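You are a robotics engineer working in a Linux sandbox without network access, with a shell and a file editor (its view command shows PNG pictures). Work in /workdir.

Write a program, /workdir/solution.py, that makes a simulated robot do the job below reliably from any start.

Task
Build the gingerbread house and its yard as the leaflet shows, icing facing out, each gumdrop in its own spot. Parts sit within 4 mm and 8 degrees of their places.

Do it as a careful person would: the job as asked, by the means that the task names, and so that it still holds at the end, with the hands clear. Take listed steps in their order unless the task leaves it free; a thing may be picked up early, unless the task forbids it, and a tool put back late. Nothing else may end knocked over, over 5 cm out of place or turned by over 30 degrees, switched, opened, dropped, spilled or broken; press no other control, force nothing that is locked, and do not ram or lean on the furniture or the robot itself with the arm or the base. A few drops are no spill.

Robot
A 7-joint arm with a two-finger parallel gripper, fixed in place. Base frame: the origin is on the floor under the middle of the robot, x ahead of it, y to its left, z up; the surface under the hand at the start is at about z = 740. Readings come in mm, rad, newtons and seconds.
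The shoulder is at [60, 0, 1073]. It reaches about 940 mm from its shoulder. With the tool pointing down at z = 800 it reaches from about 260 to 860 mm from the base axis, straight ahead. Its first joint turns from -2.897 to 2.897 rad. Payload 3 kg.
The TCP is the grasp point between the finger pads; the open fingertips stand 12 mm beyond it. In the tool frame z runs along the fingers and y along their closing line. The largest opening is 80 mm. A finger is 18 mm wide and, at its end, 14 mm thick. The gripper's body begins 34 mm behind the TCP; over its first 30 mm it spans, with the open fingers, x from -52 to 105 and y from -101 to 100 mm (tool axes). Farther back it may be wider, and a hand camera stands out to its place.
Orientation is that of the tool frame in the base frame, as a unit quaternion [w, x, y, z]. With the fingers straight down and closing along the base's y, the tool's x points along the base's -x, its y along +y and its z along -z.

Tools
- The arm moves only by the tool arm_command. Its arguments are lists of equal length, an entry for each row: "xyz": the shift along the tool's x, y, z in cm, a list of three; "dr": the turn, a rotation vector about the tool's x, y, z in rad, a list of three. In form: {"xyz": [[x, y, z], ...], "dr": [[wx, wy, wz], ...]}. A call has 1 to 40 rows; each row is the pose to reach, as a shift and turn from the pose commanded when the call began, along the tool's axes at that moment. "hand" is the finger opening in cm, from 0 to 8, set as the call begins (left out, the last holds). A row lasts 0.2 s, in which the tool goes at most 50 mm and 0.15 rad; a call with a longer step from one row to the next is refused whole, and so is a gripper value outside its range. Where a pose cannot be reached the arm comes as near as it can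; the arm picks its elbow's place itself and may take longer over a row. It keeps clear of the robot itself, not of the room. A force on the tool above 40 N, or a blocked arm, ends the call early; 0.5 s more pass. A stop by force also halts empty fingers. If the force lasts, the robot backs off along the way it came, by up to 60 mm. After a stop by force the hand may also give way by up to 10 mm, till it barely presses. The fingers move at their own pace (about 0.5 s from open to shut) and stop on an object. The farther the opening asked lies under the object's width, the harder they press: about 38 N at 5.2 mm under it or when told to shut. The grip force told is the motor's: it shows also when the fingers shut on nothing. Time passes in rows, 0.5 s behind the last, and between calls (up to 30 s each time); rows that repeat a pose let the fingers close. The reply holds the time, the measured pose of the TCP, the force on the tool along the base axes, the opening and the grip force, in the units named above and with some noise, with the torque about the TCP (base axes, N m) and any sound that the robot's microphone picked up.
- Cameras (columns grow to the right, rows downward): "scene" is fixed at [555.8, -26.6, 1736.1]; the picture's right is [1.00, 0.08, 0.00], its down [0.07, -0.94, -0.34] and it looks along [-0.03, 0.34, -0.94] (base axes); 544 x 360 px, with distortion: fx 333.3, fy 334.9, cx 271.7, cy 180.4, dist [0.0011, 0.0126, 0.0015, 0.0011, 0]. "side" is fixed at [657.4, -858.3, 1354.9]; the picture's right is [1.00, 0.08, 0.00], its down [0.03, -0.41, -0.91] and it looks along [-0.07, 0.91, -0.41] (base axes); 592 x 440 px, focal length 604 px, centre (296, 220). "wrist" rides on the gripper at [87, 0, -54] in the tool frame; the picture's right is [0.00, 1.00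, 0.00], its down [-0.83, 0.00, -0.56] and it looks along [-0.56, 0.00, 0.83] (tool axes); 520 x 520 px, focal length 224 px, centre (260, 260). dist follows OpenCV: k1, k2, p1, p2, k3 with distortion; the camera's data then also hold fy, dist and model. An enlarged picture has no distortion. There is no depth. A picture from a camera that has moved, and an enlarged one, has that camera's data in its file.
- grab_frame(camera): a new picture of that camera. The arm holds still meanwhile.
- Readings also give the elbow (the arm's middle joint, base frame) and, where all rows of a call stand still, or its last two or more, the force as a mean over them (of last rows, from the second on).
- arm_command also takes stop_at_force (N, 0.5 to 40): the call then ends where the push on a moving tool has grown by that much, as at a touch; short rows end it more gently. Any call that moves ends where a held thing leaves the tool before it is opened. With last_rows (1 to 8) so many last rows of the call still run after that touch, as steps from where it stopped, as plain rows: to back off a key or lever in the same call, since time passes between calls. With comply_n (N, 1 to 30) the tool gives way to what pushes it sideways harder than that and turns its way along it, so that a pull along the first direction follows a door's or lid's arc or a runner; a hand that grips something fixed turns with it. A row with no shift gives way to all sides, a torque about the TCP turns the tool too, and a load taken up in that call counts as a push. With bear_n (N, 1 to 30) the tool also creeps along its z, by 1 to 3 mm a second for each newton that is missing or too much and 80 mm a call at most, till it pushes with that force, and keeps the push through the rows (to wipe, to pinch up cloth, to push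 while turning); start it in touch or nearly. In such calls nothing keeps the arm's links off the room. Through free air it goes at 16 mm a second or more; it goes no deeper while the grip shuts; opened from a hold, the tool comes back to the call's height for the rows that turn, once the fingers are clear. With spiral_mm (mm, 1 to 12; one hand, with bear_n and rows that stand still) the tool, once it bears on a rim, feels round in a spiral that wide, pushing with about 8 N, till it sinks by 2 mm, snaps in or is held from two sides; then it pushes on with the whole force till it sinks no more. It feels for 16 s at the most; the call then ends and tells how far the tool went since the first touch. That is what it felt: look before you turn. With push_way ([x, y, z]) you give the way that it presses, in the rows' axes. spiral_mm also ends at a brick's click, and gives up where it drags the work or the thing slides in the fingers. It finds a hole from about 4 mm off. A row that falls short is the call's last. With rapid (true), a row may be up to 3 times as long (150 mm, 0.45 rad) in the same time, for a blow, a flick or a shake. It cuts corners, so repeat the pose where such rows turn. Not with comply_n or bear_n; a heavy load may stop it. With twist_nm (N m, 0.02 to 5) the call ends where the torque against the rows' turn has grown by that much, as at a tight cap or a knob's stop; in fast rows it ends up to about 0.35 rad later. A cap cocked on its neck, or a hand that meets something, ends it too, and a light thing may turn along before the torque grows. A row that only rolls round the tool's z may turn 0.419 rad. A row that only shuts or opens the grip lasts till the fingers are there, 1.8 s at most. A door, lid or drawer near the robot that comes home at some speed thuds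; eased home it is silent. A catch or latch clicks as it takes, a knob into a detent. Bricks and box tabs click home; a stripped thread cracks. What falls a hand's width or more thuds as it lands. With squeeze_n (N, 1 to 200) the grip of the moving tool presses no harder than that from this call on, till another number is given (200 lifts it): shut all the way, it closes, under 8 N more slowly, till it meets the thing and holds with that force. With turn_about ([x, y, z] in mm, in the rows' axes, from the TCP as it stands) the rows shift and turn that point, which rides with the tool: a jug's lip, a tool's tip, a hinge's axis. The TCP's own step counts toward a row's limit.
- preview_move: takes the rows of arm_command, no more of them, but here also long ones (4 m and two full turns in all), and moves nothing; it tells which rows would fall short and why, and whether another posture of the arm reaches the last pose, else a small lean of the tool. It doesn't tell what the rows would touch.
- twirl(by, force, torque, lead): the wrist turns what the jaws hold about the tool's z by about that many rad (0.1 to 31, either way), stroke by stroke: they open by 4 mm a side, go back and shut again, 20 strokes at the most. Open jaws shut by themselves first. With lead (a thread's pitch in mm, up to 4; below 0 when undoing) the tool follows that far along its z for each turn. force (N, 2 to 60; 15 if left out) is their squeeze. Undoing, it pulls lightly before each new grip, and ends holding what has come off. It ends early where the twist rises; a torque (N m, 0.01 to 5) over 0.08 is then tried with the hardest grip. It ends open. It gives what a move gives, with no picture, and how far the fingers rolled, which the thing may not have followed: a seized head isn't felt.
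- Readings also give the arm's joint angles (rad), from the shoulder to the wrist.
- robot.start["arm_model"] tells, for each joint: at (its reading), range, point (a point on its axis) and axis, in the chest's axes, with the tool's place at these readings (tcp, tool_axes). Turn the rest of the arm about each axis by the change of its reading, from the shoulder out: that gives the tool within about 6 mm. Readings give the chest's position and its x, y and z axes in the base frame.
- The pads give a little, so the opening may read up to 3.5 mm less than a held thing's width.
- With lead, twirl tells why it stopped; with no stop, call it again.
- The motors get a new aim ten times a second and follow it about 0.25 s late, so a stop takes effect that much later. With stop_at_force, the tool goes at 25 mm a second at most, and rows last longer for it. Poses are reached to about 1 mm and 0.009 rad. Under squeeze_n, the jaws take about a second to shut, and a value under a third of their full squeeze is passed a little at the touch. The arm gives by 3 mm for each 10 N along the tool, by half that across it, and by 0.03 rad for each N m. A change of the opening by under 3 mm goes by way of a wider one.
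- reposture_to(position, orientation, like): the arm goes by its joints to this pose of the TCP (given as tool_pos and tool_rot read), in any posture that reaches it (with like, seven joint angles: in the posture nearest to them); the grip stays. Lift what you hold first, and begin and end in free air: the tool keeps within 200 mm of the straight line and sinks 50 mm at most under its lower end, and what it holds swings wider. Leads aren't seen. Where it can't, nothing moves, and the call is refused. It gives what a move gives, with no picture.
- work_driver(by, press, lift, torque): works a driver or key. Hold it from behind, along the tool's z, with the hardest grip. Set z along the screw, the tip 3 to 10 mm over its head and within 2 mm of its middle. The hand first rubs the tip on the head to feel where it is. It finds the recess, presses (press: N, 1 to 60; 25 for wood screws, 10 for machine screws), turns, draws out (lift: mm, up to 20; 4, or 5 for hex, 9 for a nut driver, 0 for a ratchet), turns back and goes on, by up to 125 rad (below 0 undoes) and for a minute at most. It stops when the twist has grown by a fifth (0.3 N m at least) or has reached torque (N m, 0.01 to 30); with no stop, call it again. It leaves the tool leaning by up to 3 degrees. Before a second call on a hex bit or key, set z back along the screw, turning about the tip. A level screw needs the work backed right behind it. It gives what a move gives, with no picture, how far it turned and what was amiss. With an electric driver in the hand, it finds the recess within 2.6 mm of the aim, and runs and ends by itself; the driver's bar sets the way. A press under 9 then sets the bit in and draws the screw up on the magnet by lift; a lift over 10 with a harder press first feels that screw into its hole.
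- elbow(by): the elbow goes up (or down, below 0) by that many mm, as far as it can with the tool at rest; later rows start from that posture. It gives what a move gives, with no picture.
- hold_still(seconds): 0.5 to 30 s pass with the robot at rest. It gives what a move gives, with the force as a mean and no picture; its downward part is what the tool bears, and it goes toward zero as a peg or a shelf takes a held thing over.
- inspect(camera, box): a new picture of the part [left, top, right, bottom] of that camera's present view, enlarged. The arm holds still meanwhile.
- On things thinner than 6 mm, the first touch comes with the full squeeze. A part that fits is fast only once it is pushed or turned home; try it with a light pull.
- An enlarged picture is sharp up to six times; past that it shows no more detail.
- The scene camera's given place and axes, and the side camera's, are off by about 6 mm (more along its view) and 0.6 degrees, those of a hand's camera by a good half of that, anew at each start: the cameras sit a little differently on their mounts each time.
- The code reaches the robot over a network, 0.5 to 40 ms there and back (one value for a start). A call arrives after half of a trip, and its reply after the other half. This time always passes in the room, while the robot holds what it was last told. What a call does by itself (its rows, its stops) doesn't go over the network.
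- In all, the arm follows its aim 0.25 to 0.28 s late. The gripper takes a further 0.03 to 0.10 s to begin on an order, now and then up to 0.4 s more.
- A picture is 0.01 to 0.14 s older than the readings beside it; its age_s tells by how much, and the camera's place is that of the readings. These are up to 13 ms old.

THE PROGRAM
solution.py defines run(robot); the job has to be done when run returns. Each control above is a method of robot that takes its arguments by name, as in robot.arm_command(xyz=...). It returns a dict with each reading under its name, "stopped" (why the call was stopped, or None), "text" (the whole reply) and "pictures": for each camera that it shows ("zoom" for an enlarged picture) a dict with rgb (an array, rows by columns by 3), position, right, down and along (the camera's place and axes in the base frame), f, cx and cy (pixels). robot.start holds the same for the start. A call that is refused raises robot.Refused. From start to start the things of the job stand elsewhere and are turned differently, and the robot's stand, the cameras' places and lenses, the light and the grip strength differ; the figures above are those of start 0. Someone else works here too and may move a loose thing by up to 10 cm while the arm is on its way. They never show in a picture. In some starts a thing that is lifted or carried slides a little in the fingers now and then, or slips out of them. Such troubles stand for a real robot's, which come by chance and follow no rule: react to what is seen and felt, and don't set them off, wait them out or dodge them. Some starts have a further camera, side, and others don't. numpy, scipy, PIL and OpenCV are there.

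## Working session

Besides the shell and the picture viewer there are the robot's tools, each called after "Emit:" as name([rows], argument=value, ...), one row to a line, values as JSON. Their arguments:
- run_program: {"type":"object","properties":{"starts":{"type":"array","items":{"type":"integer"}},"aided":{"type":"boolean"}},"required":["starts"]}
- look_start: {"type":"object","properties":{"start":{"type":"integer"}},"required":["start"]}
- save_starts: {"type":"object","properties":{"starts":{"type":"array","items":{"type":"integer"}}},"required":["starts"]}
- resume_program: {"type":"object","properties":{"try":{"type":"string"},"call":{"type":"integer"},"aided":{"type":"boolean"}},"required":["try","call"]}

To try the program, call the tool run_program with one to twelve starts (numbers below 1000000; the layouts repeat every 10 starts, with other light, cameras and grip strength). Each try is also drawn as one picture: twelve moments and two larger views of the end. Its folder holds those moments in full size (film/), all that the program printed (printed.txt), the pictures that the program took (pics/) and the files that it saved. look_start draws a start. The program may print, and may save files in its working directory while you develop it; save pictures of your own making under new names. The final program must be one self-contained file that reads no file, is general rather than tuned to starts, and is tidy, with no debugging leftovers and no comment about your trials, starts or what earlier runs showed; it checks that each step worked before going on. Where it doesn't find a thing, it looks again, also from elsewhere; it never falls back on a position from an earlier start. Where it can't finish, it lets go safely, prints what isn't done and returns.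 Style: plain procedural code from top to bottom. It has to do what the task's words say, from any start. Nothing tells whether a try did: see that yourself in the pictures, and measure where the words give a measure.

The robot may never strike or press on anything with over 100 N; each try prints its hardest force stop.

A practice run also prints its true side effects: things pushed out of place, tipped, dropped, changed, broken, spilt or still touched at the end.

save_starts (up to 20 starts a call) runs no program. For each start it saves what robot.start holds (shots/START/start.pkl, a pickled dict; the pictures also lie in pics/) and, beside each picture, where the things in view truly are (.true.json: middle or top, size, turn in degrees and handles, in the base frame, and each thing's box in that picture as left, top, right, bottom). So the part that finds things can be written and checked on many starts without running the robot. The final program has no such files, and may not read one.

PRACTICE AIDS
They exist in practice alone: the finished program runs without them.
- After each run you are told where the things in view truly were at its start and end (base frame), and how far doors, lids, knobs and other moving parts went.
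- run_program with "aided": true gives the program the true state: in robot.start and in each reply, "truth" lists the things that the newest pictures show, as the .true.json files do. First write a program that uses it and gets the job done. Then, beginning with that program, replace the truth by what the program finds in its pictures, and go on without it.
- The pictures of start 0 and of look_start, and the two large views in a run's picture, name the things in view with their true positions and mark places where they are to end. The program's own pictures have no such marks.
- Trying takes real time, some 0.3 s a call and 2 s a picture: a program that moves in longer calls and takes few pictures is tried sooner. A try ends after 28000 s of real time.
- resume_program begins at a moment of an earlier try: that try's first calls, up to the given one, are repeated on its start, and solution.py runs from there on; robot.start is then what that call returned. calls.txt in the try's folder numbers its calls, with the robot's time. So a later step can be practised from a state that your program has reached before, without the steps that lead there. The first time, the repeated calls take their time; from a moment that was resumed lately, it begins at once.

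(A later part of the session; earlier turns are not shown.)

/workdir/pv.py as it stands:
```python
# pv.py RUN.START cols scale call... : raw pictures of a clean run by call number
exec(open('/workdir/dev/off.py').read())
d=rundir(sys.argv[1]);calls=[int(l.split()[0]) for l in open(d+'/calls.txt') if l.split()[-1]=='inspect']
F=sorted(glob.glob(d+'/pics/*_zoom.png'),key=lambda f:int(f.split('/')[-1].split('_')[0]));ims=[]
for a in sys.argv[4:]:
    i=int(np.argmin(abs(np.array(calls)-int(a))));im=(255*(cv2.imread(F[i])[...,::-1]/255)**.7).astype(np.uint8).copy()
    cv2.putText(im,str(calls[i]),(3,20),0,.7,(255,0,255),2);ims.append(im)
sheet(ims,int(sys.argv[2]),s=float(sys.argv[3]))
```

View /workdir/v/m.png

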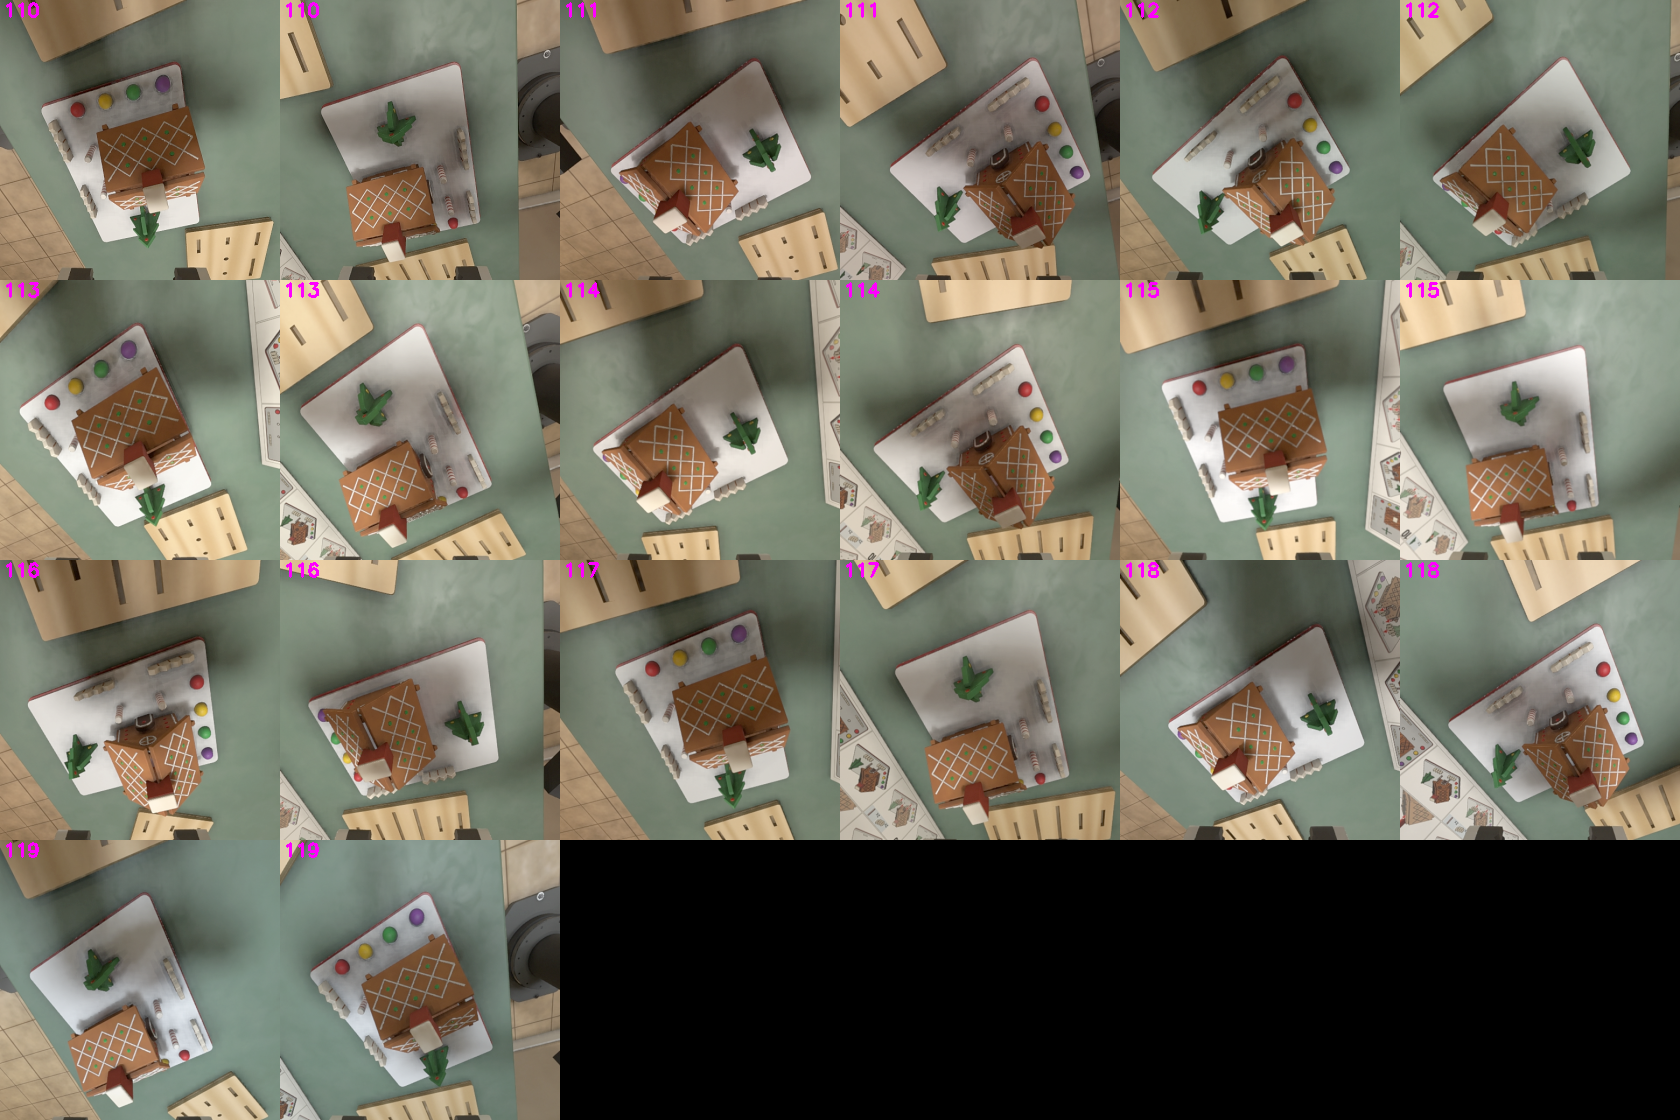

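Emit:
run_program(starts=[4120,5231,6342,7453,8564,9675,10786,11897,12908,13019])

```text
start 4120: the program ran to its end; ended at 756 s after 489 calls; force stops 0; side effects: none; picture: runs/044_start4120/film.png
truly, at the start (base frame, mm): snow board middle [526.0, 258.0, 748.0], turned -45.0 degrees; side wall cookie middle [306.0, 403.0, 778.0], turned -42.0 degrees; gable cookie middle [429.0, 540.0, 803.0], turned -42.0 degrees; roof cookie middle [367.0, 471.0, 786.0], turned -42.0 degrees; fence cookie middle [731.0, 181.0, 766.0], turned -50.0 degrees; peppermint stick middle [809.0, 181.0, 776.0], turned -50.0 degrees; side wall cookie middle [337.0, 437.0, 778.0], turned -42.0 degrees; gable cookie middle [460.0, 574.0, 803.0], turned -42.0 degrees; roof cookie middle [398.0, 506.0, 786.0], turned -42.0 degrees; fence cookie middle [788.0, 112.0, 766.0], turned -50.0 degrees; peppermint stick middle [841.0, 143.0, 776.0], turned -50.0 degrees; door cookie middle [774.0, 224.0, 773.0], turned -50.0 degrees; forked tree cookie middle [823.0, 258.0, 783.0], turned -50.0 degrees; pointed tree cookie middle [881.0, 189.0, 790.0], turned -50.0 degrees; candy chimney middle [651.0, -42.0, 760.0], turned 79.0 degrees; red gumdrop middle [550.0, 46.0, 751.0], turned 13.0 degrees
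truly, at the end (base frame, mm): snow board middle [526.0, 258.0, 748.0], turned -45.0 degrees; side wall cookie middle [498.0, 336.0, 778.0], turned -135.0 degrees; gable cookie middle [498.0, 272.0, 803.0], turned -45.0 degrees; roof cookie middle [553.0, 282.0, 833.0], turned 45.0 degrees; fence cookie middle [405.0, 258.0, 766.0], turned -45.0 degrees; peppermint stick middle [450.0, 268.0, 776.0], turned -15.0 degrees; side wall cookie middle [561.0, 273.0, 778.0], turned 45.0 degrees; gable cookie middle [562.0, 336.0, 803.0], turned 135.0 degrees; roof cookie middle [508.0, 327.0, 833.0], turned -135.0 degrees; fence cookie middle [483.0, 179.0, 766.0], turned -46.0 degrees; peppermint stick middle [493.0, 225.0, 776.0], turned 15.0 degrees; door cookie middle [490.0, 265.0, 773.0], turned -45.0 degrees; forked tree cookie middle [588.0, 196.0, 783.0], turned -45.0 degrees; pointed tree cookie middle [588.0, 196.0, 800.0], turned 45.0 degrees; candy chimney middle [530.0, 304.0, 877.0], turned 135.0 degrees; red gumdrop middle [410.0, 308.0, 761.0], turned 58.0 degrees
The house and its yard are built.

start 5231: the program ran to its end; ended at 814 s after 523 calls; force stops 0; side effects: none; picture: runs/044_start5231/film.png
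truly, at the start (base frame, mm): snow board middle [258.0, 452.0, 748.0], turned 101.0 degrees; side wall cookie middle [-13.0, 429.0, 778.0], turned -11.0 degrees; gable cookie middle [23.0, 609.0, 803.0], turned -11.0 degrees; roof cookie middle [5.0, 519.0, 786.0], turned -11.0 degrees; fence cookie middle [459.0, 470.0, 766.0], turned 3.0 degrees; peppermint stick middle [506.0, 532.0, 776.0], turned 3.0 degrees; side wall cookie middle [-4.0, 474.0, 778.0], turned -11.0 degrees; gable cookie middle [32.0, 654.0, 803.0], turned -11.0 degrees; roof cookie middle [14.0, 564.0, 786.0], turned -11.0 degrees; fence cookie middle [549.0, 475.0, 766.0], turned 3.0 degrees; peppermint stick middle [556.0, 535.0, 776.0], turned 3.0 degrees; door cookie middle [451.0, 529.0, 773.0], turned 3.0 degrees; forked tree cookie middle [453.0, 589.0, 783.0], turned 3.0 degrees; pointed tree cookie middle [543.0, 594.0, 790.0], turned 3.0 degrees; candy chimney middle [458.0, 658.0, 760.0], turned -47.0 degrees; red gumdrop middle [679.0, 479.0, 751.0], turned -51.0 degrees
truly, at the end (base frame, mm): snow board middle [258.0, 452.0, 748.0], turned 101.0 degrees; side wall cookie middle [238.0, 372.0, 778.0], turned 11.0 degrees; gable cookie middle [274.0, 424.0, 803.0], turned 101.0 degrees; roof cookie middle [223.0, 447.0, 833.0], turned -169.0 degrees; fence cookie middle [358.0, 385.0, 766.0], turned 101.0 degrees; peppermint stick middle [316.0, 400.0, 776.0], turned 41.0 degrees; side wall cookie middle [221.0, 460.0, 778.0], turned -169.0 degrees; gable cookie middle [185.0, 407.0, 803.0], turned -79.0 degrees; roof cookie middle [235.0, 384.0, 833.0], turned 11.0 degrees; fence cookie middle [338.0, 492.0, 766.0], turned 101.0 degrees; peppermint stick middle [304.0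, 461.0, 776.0], turned 72.0 degrees; door cookie middle [284.0, 427.0, 773.0], turned 101.0 degrees; forked tree cookie middle [241.0, 539.0, 783.0], turned 101.0 degrees; pointed tree cookie middle [242.0, 539.0, 800.0], turned -170.0 degrees; candy chimney middle [230.0, 416.0, 877.0], turned 101.0 degrees; red gumdrop middle [327.0, 346.0, 761.0], turned 81.0 degrees
The house and its yard are built.

start 6342: the program ran to its end; ended at 782 s after 538 calls; force stops 0; side effects: none; picture: runs/044_start6342/film.png
truly, at the start (base frame, mm): snow board middle [589.0, 262.0, 748.0], turned -115.0 degrees; side wall cookie middle [375.0, 403.0, 778.0], turned -43.0 degrees; gable cookie middle [502.0, 537.0, 803.0], turned -43.0 degrees; roof cookie middle [438.0, 470.0, 786.0], turned -43.0 degrees; fence cookie middle [765.0, 100.0, 766.0], turned -34.0 degrees; peppermint stick middle [840.0, 122.0, 776.0], turned -34.0 degrees; side wall cookie middle [407.0, 437.0, 778.0], turned -43.0 degrees; gable cookie middle [533.0, 570.0, 803.0], turned -43.0 degrees; roof cookie middle [470.0, 503.0, 786.0], turned -43.0 degrees; fence cookie middle [840.0, 50.0, 766.0], turned -34.0 degrees; peppermint stick middle [881.0, 94.0, 776.0], turned -34.0 degrees; door cookie middle [794.0, 153.0, 773.0], turned -34.0 degrees; forked tree cookie middle [831.0, 200.0, 783.0], turned -34.0 degrees; pointed tree cookie middle [906.0, 150.0, 790.0], turned -34.0 degrees; candy chimney middle [657.0, -55.0, 760.0], turned 157.0 degrees; red gumdrop middle [647.0, 28.0, 751.0], turned 79.0 degrees
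truly, at the end (base frame, mm): snow board middle [589.0, 262.0, 748.0], turned -115.0 degrees; side wall cookie middle [652.0, 315.0, 778.0], turned 155.0 degrees; gable cookie middle [592.0, 294.0, 803.0], turned -115.0 degrees; roof cookie middle [621.0, 246.0, 833.0], turned -25.0 degrees; fence cookie middle [547.0, 376.0, 766.0], turned -115.0 degrees; peppermint stick middle [572.0, 338.0, 776.0], turned -26.0 degrees; side wall cookie middle [614.0, 234.0, 778.0], turned -25.0 degrees; gable cookie middle [674.0, 255.0, 803.0], turned 65.0 degrees; roof cookie middle [646.0, 304.0, 833.0], turned 155.0 degrees; fence cookie middle [501.0, 276.0, 766.0], turned -115.0 degrees; peppermint stick middle [545.0, 281.0, 776.0], turned -56.0 degrees; door cookie middle [583.0, 298.0, 773.0], turned -115.0 degrees; forked tree cookie middle [552.0, 183.0, 783.0], turned -115.0 degrees; pointed tree cookie middle [552.0, 183.0, 800.0], turned -25.0 degrees; candy chimney middle [633.0, 275.0, 877.0], turned -115.0 degrees; red gumdrop middle [595.0, 390.0, 761.0], turned 114.0 degrees
The house and its yard are built.

start 7453: the program ran to its end; ended at 813 s after 529 calls; force stops 0; side effects: none; picture: runs/044_start7453/film.png
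truly, at the start (base frame, mm): snow board middle [535.0, 147.0, 748.0], turned -42.0 degrees; side wall cookie middle [274.0, 279.0, 778.0], turned -38.0 degrees; gable cookie middle [387.0, 424.0, 803.0], turned -38.0 degrees; roof cookie middle [330.0, 351.0, 786.0], turned -38.0 degrees; fence cookie middle [668.0, -9.0, 766.0], turned -44.0 degrees; peppermint stick middle [746.0, -2.0, 776.0], turned -44.0 degrees; side wall cookie middle [302.0, 315.0, 778.0], turned -38.0 degrees; gable cookie middle [415.0, 460.0, 803.0], turned -38.0 degrees; roof cookie middle [359.0, 387.0, 786.0], turned -38.0 degrees; fence cookie middle [732.0, -72.0, 766.0], turned -44.0 degrees; peppermint stick middle [781.0, -37.0, 776.0], turned -44.0 degrees; door cookie middle [707.0, 37.0, 773.0], turned -44.0 degrees; forked tree cookie middle [752.0, 76.0, 783.0], turned -44.0 degrees; pointed tree cookie middle [816.0, 13.0, 790.0], turned -44.0 degrees; candy chimney middle [865.0, -129.0, 760.0], turned -169.0 degrees; red gumdrop middle [522.0, -42.0, 751.0], turned -143.0 degrees
truly, at the end (base frame, mm): snow board middle [535.0, 148.0, 748.0], turned -42.0 degrees; side wall cookie middle [504.0, 224.0, 778.0], turned -133.0 degrees; gable cookie middle [507.0, 160.0, 803.0], turned -42.0 degrees; roof cookie middle [561.0, 173.0, 833.0], turned 48.0 degrees; fence cookie middle [415.0, 142.0, 766.0], turned -42.0 degrees; peppermint stick middle [459.0, 154.0, 776.0], turned 17.0 degrees; side wall cookie middle [570.0, 164.0, 778.0], turned 48.0 degrees; gable cookie middle [568.0, 227.0, 803.0], turned 138.0 degrees; roof cookie middle [514.0, 215.0, 833.0], turned -132.0 degrees; fence cookie middle [496.0, 67.0, 766.0], turned -42.0 degrees; peppermint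 stick middle [504.0, 113.0, 776.0], turned 17.0 degrees; door cookie middle [500.0, 152.0, 773.0], turned -42.0 degrees; forked tree cookie middle [600.0, 88.0, 783.0], turned -42.0 degrees; pointed tree cookie middle [600.0, 87.0, 800.0], turned 48.0 degrees; candy chimney middle [537.0, 194.0, 877.0], turned -42.0 degrees; red gumdrop middle [416.0, 192.0, 761.0], turned -96.0 degrees
The house and its yard are built.

start 8564: the program ran to its end; ended at 767 s after 489 calls; force stops 0; side effects: none; picture: runs/044_start8564/film.png
truly, at the start (base frame, mm): snow board middle [503.0, 248.0, 748.0], turned 61.0 degrees; side wall cookie middle [182.0, 315.0, 778.0], turned -47.0 degrees; gable cookie middle [316.0, 441.0, 803.0], turned -47.0 degrees; roof cookie middle [249.0, 378.0, 786.0], turned -47.0 degrees; fence cookie middle [549.0, -1.0, 766.0], turned -54.0 degrees; peppermint stick middle [627.0, -5.0, 776.0], turned -54.0 degrees; side wall cookie middle [216.0, 346.0, 778.0], turned -47.0 degrees; gable cookie middle [350.0, 472.0, 803.0], turned -47.0 degrees; roof cookie middle [283.0, 409.0, 786.0], turned -47.0 degrees; fence cookie middle [602.0, -73.0, 766.0], turned -54.0 degrees; peppermint stick middle [656.0, -45.0, 776.0], turned -54.0 degrees; door cookie middle [594.0, 39.0, 773.0], turned -54.0 degrees; forked tree cookie middle [645.0, 71.0, 783.0], turned -54.0 degrees; pointed tree cookie middle [699.0, -2.0, 790.0], turned -54.0 degrees; candy chimney middle [515.0, -103.0, 760.0], turned 130.0 degrees; red gumdrop middle [796.0, -215.0, 751.0], turned 31.0 degrees
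truly, at the end (base frame, mm): snow board middle [503.0, 248.0, 748.0], turned 61.0 degrees; side wall cookie middle [437.0, 200.0, 778.0], turned -29.0 degrees; gable cookie middle [498.0, 217.0, 803.0], turned 61.0 degrees; roof cookie middle [473.0, 267.0, 833.0], turned 151.0 degrees; fence cookie middle [538.0, 132.0, 766.0], turned 61.0 degrees; peppermint stick middle [515.0, 172.0, 776.0], turned -28.0 degrees; side wall cookie middle [480.0, 278.0, 778.0], turned 151.0 degrees; gable cookie middle [419.0, 261.0, 803.0], turned -119.0 degrees; roof cookie middle [443.0, 211.0, 833.0], turned -29.0 degrees; fence cookie middle [591.0, 229.0, 766.0], turned 62.0 degrees; peppermint stick middle [545.0, 227.0, 776.0], turned -29.0 degrees; door cookie middle [507.0, 212.0, 773.0], turned 61.0 degrees; forked tree cookie middle [545.0, 326.0, 783.0], turned 61.0 degrees; pointed tree cookie middle [545.0, 326.0, 800.0], turned -29.0 degrees; candy chimney middle [459.0, 239.0, 877.0], turned -119.0 degrees; red gumdrop middle [489.0, 122.0, 761.0], turned 153.0 degrees
The house and its yard are built.

start 9675: the program ran to its end; ended at 778 s after 491 calls; force stops 0; side effects: none; picture: runs/044_start9675/film.png
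truly, at the start (base frame, mm): snow board middle [506.0, 257.0, 748.0], turned -46.0 degrees; side wall cookie middle [253.0, 366.0, 778.0], turned -46.0 degrees; gable cookie middle [385.0, 495.0, 803.0], turned -46.0 degrees; roof cookie middle [319.0, 431.0, 786.0], turned -46.0 degrees; fence cookie middle [654.0, 86.0, 766.0], turned -48.0 degrees; peppermint stick middle [732.0, 89.0, 776.0], turned -48.0 degrees; side wall cookie middle [286.0, 399.0, 778.0], turned -46.0 degrees; gable cookie middle [418.0, 527.0, 803.0], turned -46.0 degrees; roof cookie middle [352.0, 463.0, 786.0], turned -46.0 degrees; fence cookie middle [714.0, 19.0, 766.0], turned -48.0 degrees; peppermint stick middle [766.0, 52.0, 776.0], turned -48.0 degrees; door cookie middle [695.0, 130.0, 773.0], turned -48.0 degrees; forked tree cookie middle [743.0, 166.0, 783.0], turned -48.0 degrees; pointed tree cookie middle [804.0, 99.0, 790.0], turned -48.0 degrees; candy chimney middle [601.0, -118.0, 760.0], turned -150.0 degrees; red gumdrop middle [300.0, 207.0, 751.0], turned 5.0 degrees
truly, at the end (base frame, mm): snow board middle [506.0, 258.0, 748.0], turned -47.0 degrees; side wall cookie middle [481.0, 336.0, 778.0], turned -137.0 degrees; gable cookie middle [478.0, 273.0, 803.0], turned -47.0 degrees; roof cookie middle [533.0, 281.0, 833.0], turned 43.0 degrees; fence cookie middle [385.0, 261.0, 766.0], turned -47.0 degrees; peppermint stick middle [430.0, 270.0, 776.0], turned 13.0 degrees; side wall cookie middle [542.0, 271.0, 778.0], turned 43.0 degrees; gable cookie middle [544.0, 335.0, 803.0], turned 133.0 degrees; roof cookie middle [490.0, 327.0, 833.0], turned -137.0 degrees; fence cookie middle [461.0, 181.0, 766.0], turned -47.0 degrees; peppermint stick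 middle [472.0, 225.0, 776.0], turned 13.0 degrees; door cookie middle [471.0, 265.0, 773.0], turned -47.0 degrees; forked tree cookie middle [567.0, 194.0, 783.0], turned -47.0 degrees; pointed tree cookie middle [566.0, 194.0, 800.0], turned 43.0 degrees; candy chimney middle [511.0, 304.0, 877.0], turned -47.0 degrees; red gumdrop middle [391.0, 311.0, 761.0], turned 109.0 degrees
The house and its yard are built.

start 10786: the program ran to its end; ended at 773 s after 508 calls; force stops 0; side effects: none; picture: runs/044_start10786/film.png
truly, at the start (base frame, mm): snow board middle [487.0, 212.0, 748.0], turned -136.0 degrees; side wall cookie middle [295.0, 354.0, 778.0], turned -52.0 degrees; gable cookie middle [440.0, 468.0, 803.0], turned -52.0 degrees; roof cookie middle [368.0, 411.0, 786.0], turned -52.0 degrees; fence cookie middle [620.0, 22.0, 766.0], turned -75.0 degrees; peppermint stick middle [691.0, -11.0, 776.0], turned -75.0 degrees; side wall cookie middle [331.0, 383.0, 778.0], turned -52.0 degrees; gable cookie middle [476.0, 496.0, 803.0], turned -52.0 degrees; roof cookie middle [404.0, 439.0, 786.0], turned -52.0 degrees; fence cookie middle [643.0, -65.0, 766.0], turned -75.0 degrees; peppermint stick middle [704.0, -59.0, 776.0], turned -75.0 degrees; door cookie middle [677.0, 42.0, 773.0], turned -75.0 degrees; forked tree cookie middle [736.0, 53.0, 783.0], turned -75.0 degrees; pointed tree cookie middle [759.0, -34.0, 790.0], turned -75.0 degrees; candy chimney middle [481.0, 15.0, 760.0], turned -149.0 degrees; red gumdrop middle [888.0, 5.0, 751.0], turned 40.0 degrees
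truly, at the end (base frame, mm): snow board middle [487.0, 212.0, 748.0], turned -136.0 degrees; side wall cookie middle [565.0, 239.0, 778.0], turned 134.0 degrees; gable cookie middle [501.0, 241.0, 803.0], turned -136.0 degrees; roof cookie middle [510.0, 186.0, 833.0], turned -46.0 degrees; fence cookie middle [488.0, 333.0, 766.0], turned -136.0 degrees; peppermint stick middle [498.0, 288.0, 776.0], turned -45.0 degrees; side wall cookie middle [501.0, 177.0, 778.0], turned -46.0 degrees; gable cookie middle [564.0, 175.0, 803.0], turned 44.0 degrees; roof cookie middle [556.0, 230.0, 833.0], turned 134.0 degrees; fence cookie middle [409.0, 257.0, 766.0], turned -136.0 degrees; peppermint stick middle [453.0, 245.0, 776.0], turned -45.0 degrees; door cookie middle [495.0, 248.0, 773.0], turned -136.0 degrees; forked tree cookie middle [424.0, 151.0, 783.0], turned -136.0 degrees; pointed tree cookie middle [424.0, 150.0, 800.0], turned -46.0 degrees; candy chimney middle [533.0, 208.0, 877.0], turned -136.0 degrees; red gumdrop middle [538.0, 328.0, 761.0], turned -6.0 degrees
The house and its yard are built.

start 11897: the program ran to its end; ended at 771 s after 507 calls; force stops 0; side effects: none; picture: runs/044_start11897/film.png
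truly, at the start (base frame, mm): snow board middle [243.0, 562.0, 748.0], turned 2.0 degrees; side wall cookie middle [-24.0, 403.0, 778.0], turned -5.0 degrees; gable cookie middle [-8.0, 587.0, 803.0], turned -5.0 degrees; roof cookie middle [-16.0, 495.0, 786.0], turned -5.0 degrees; fence cookie middle [499.0, 501.0, 766.0], turned 7.0 degrees; peppermint stick middle [541.0, 567.0, 776.0], turned 7.0 degrees; side wall cookie middle [-20.0, 449.0, 778.0], turned -5.0 degrees; gable cookie middle [-4.0, 633.0, 803.0], turned -5.0 degrees; roof cookie middle [-12.0, 541.0, 786.0], turned -5.0 degrees; fence cookie middle [588.0, 512.0, 766.0], turned 7.0 degrees; peppermint stick middle [590.0, 573.0, 776.0], turned 7.0 degrees; door cookie middle [486.0, 560.0, 773.0], turned 7.0 degrees; forked tree cookie middle [484.0, 620.0, 783.0], turned 7.0 degrees; pointed tree cookie middle [573.0, 631.0, 790.0], turned 7.0 degrees; candy chimney middle [323.0, 394.0, 760.0], turned 89.0 degrees; red gumdrop middle [568.0, 431.0, 751.0], turned -87.0 degrees
truly, at the end (base frame, mm): snow board middle [243.0, 562.0, 748.0], turned 2.0 degrees; side wall cookie middle [168.0, 594.0, 778.0], turned -87.0 degrees; gable cookie middle [214.0, 550.0, 803.0], turned 2.0 degrees; roof cookie middle [244.0, 597.0, 833.0], turned 92.0 degrees; fence cookie middle [161.0, 472.0, 766.0], turned 3.0 degrees; peppermint stick middle [184.0, 512.0, 776.0], turned 62.0 degrees; side wall cookie middle [257.0, 598.0, 778.0], turned 93.0 degrees; gable cookie middle [210.0, 641.0, 803.0], turned -178.0 degrees; roof cookie middle [180.0, 595.0, 833.0], turned -88.0 degrees; fence cookie middle [272.0, 477.0, 766.0], turned 3.0 degrees; peppermint stick middle [246.0, 515.0, 776.0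], turned 62.0 degrees; door cookie middle [214.0, 540.0, 773.0], turned 2.0 degrees; forked tree cookie middle [332.0, 565.0, 783.0], turned 2.0 degrees; pointed tree cookie middle [332.0, 565.0, 800.0], turned 92.0 degrees; candy chimney middle [212.0, 595.0, 877.0], turned -178.0 degrees; red gumdrop middle [127.0, 509.0, 761.0], turned -115.0 degrees
The house and its yard are built.

start 12908: the program ran to its end; ended at 445 s after 242 calls; force stops 0; side effects: none; picture: runs/044_start12908/film.png
truly, at the start (base frame, mm): snow board middle [357.0, 573.0, 748.0], turned 93.0 degrees; side wall cookie middle [134.0, 334.0, 778.0], turned 3.0 degrees; gable cookie middle [125.0, 518.0, 803.0], turned 3.0 degrees; roof cookie middle [130.0, 426.0, 786.0], turned 3.0 degrees; fence cookie middle [544.0, 375.0, 766.0], turned -2.0 degrees; peppermint stick middle [596.0, 433.0, 776.0], turned -2.0 degrees; side wall cookie middle [132.0, 380.0, 778.0], turned 3.0 degrees; gable cookie middle [123.0, 564.0, 803.0], turned 3.0 degrees; roof cookie middle [127.0, 472.0, 786.0], turned 3.0 degrees; fence cookie middle [634.0, 371.0, 766.0], turned -2.0 degrees; peppermint stick middle [646.0, 431.0, 776.0], turned -2.0 degrees; door cookie middle [541.0, 435.0, 773.0], turned -2.0 degrees; forked tree cookie middle [549.0, 495.0, 783.0], turned -2.0 degrees; pointed tree cookie middle [639.0, 491.0, 790.0], turned -2.0 degrees; candy chimney middle [727.0, 392.0, 760.0], turned 27.0 degrees; red gumdrop middle [559.0, 577.0, 751.0], turned -12.0 degrees
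truly, at the end (base frame, mm): snow board middle [357.0, 573.0, 748.0], turned 93.0 degrees; side wall cookie middle [326.0, 496.0, 778.0], turned 3.0 degrees; gable cookie middle [369.0, 543.0, 803.0], turned 93.0 degrees; roof cookie middle [102.0, 424.0, 786.0], turned 3.0 degrees; fence cookie middle [544.0, 375.0, 766.0], turned -2.0 degrees; peppermint stick middle [596.0, 433.0, 776.0], turned -2.0 degrees; side wall cookie middle [322.0, 586.0, 778.0], turned -177.0 degrees; gable cookie middle [279.0, 539.0, 803.0], turned -87.0 degrees; roof cookie middle [98.0, 470.0, 786.0], turned 3.0 degrees; fence cookie middle [634.0, 372.0, 766.0], turned -2.0 degrees; peppermint stick middle [646.0, 431.0, 776.0], turned -2.0 degrees; door cookie middle [379.0, 544.0, 773.0], turned 93.0 degrees; forked tree cookie middle [549.0, 495.0, 783.0], turned -2.0 degrees; pointed tree cookie middle [639.0, 491.0, 790.0], turned -2.0 degrees; candy chimney middle [727.0, 392.0, 760.0], turned 27.0 degrees; red gumdrop middle [559.0, 577.0, 751.0], turned -12.0 degrees
Stopped: the green gumdrop could not be picked up.  Not in place: green gumdrop, yellow gumdrop, red gumdrop, left roof, right roof, chimney, forked tree, pointed tree, left stick, right stick, left fence, right fence.

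start 13019: the program ran to its end; ended at 754 s after 502 calls; force stops 0; side effects: none; picture: runs/044_start13019/film.png
truly, at the start (base frame, mm): snow board middle [528.0, 238.0, 748.0], turned 146.0 degrees; side wall cookie middle [301.0, 389.0, 778.0], turned -45.0 degrees; gable cookie middle [432.0, 518.0, 803.0], turned -45.0 degrees; roof cookie middle [367.0, 454.0, 786.0], turned -45.0 degrees; fence cookie middle [764.0, 62.0, 766.0], turned -21.0 degrees; peppermint stick middle [833.0, 100.0, 776.0], turned -21.0 degrees; side wall cookie middle [334.0, 421.0, 778.0], turned -45.0 degrees; gable cookie middle [465.0, 551.0, 803.0], turned -45.0 degrees; roof cookie middle [399.0, 486.0, 786.0], turned -45.0 degrees; fence cookie middle [848.0, 30.0, 766.0], turned -21.0 degrees; peppermint stick middle [879.0, 82.0, 776.0], turned -21.0 degrees; door cookie middle [781.0, 120.0, 773.0], turned -21.0 degrees; forked tree cookie middle [808.0, 174.0, 783.0], turned -21.0 degrees; pointed tree cookie middle [892.0, 142.0, 790.0], turned -21.0 degrees; candy chimney middle [647.0, -58.0, 760.0], turned 39.0 degrees; red gumdrop middle [610.0, 13.0, 751.0], turned 51.0 degrees
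truly, at the end (base frame, mm): snow board middle [528.0, 238.0, 748.0], turned 146.0 degrees; side wall cookie middle [570.0, 167.0, 778.0], turned 57.0 degrees; gable cookie middle [559.0, 230.0, 803.0], turned 146.0 degrees; roof cookie middle [507.0, 210.0, 833.0], turned -123.0 degrees; fence cookie middle [646.0, 263.0, 766.0], turned -33.0 degrees; peppermint stick middle [604.0, 243.0, 776.0], turned -94.0 degrees; side wall cookie middle [496.0, 217.0, 778.0], turned -123.0 degrees; gable cookie middle [509.0, 154.0, 803.0], turned -33.0 degrees; roof cookie middle [560.0, 174.0, 833.0], turned 57.0 degrees; fence cookie middle [555.0, 324.0, 766.0], turned 146.0 degrees; peppermint stick middle [553.0, 278.0, 776.0], turned -124.0 degrees; door cookie middle [564.0, 239.0, 773.0], turned 147.0 degrees; forked tree cookie middle [454.0, 287.0, 783.0], turned -34.0 degrees; pointed tree cookie middle [454.0, 288.0, 800.0], turned -124.0 degrees; candy chimney middle [533.0, 192.0, 877.0], turned 147.0 degrees; red gumdrop middle [652.0, 213.0, 761.0], turned 78.0 degrees
The house and its yard are built.
```

```bash
cd /workdir; awk '$1>165{printf "%s:%s:%s  ",$1,$2,substr($4,1,4)}' runs/044_start12908/calls.txt; C=$(grep inspect runs/044_start12908/calls.txt | awk '$1>160 || ($1>22 && $1<42) {printf "%s ",$1}'); python pv.py 44.12908 7 0.4 $C
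```

```text
166:242.5:insp  167:246.1:arm_  168:246.2:insp  169:250.2:arm_  170:250.2:insp  171:276.6:prev  172:276.7:prev  173:282.9:arm_  174:282.9:insp  175:283.9:arm_  176:286.8:arm_  177:288.2:arm_  178:292.1:arm_  179:293.4:arm_  180:294.8:arm_  181:298.7:arm_  182:298.8:insp  183:303.8:prev  184:308.9:arm_  185:308.9:insp  186:309.9:arm_  187:312.8:arm_  188:314.1:arm_  189:316.7:arm_  190:316.7:insp  191:318.5:arm_  192:321.1:repo  193:326.0:arm_  194:326.0:insp  195:326.1:insp  196:328.4:arm_  197:328.4:insp  198:328.5:insp  199:329.8:arm_  200:330.7:arm_  201:332.3:arm_  202:333.3:arm_  203:334.7:arm_  204:336.4:arm_  205:336.4:insp  206:340.9:prev  207:345.6:arm_  208:345.7:insp  209:346.6:arm_  210:349.6:arm_  211:350.5:arm_  212:351.4:arm_  213:352.8:arm_  214:355.3:arm_  215:355.3:insp  216:360.1:arm_  217:360.1:insp  218:360.2:insp  219:362.6:arm_  220:362.6:insp  221:362.9:insp  222:364.9:arm_  223:365.3:prev  224:366.6:arm_  225:367.6:arm_  226:372.5:arm_  227:372.6:insp  228:376.3:arm_  229:376.3:insp  230:379.9:arm_  231:379.9:insp  232:383.5:arm_  233:383.5:insp  234:402.9:arm_  235:403.0:insp  236:406.5:arm_  237:406.5:insp  238:410.3:arm_  239:410.3:insp  240:413.9:arm_  241:413.9:insp  242:444.8:arm_  
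```

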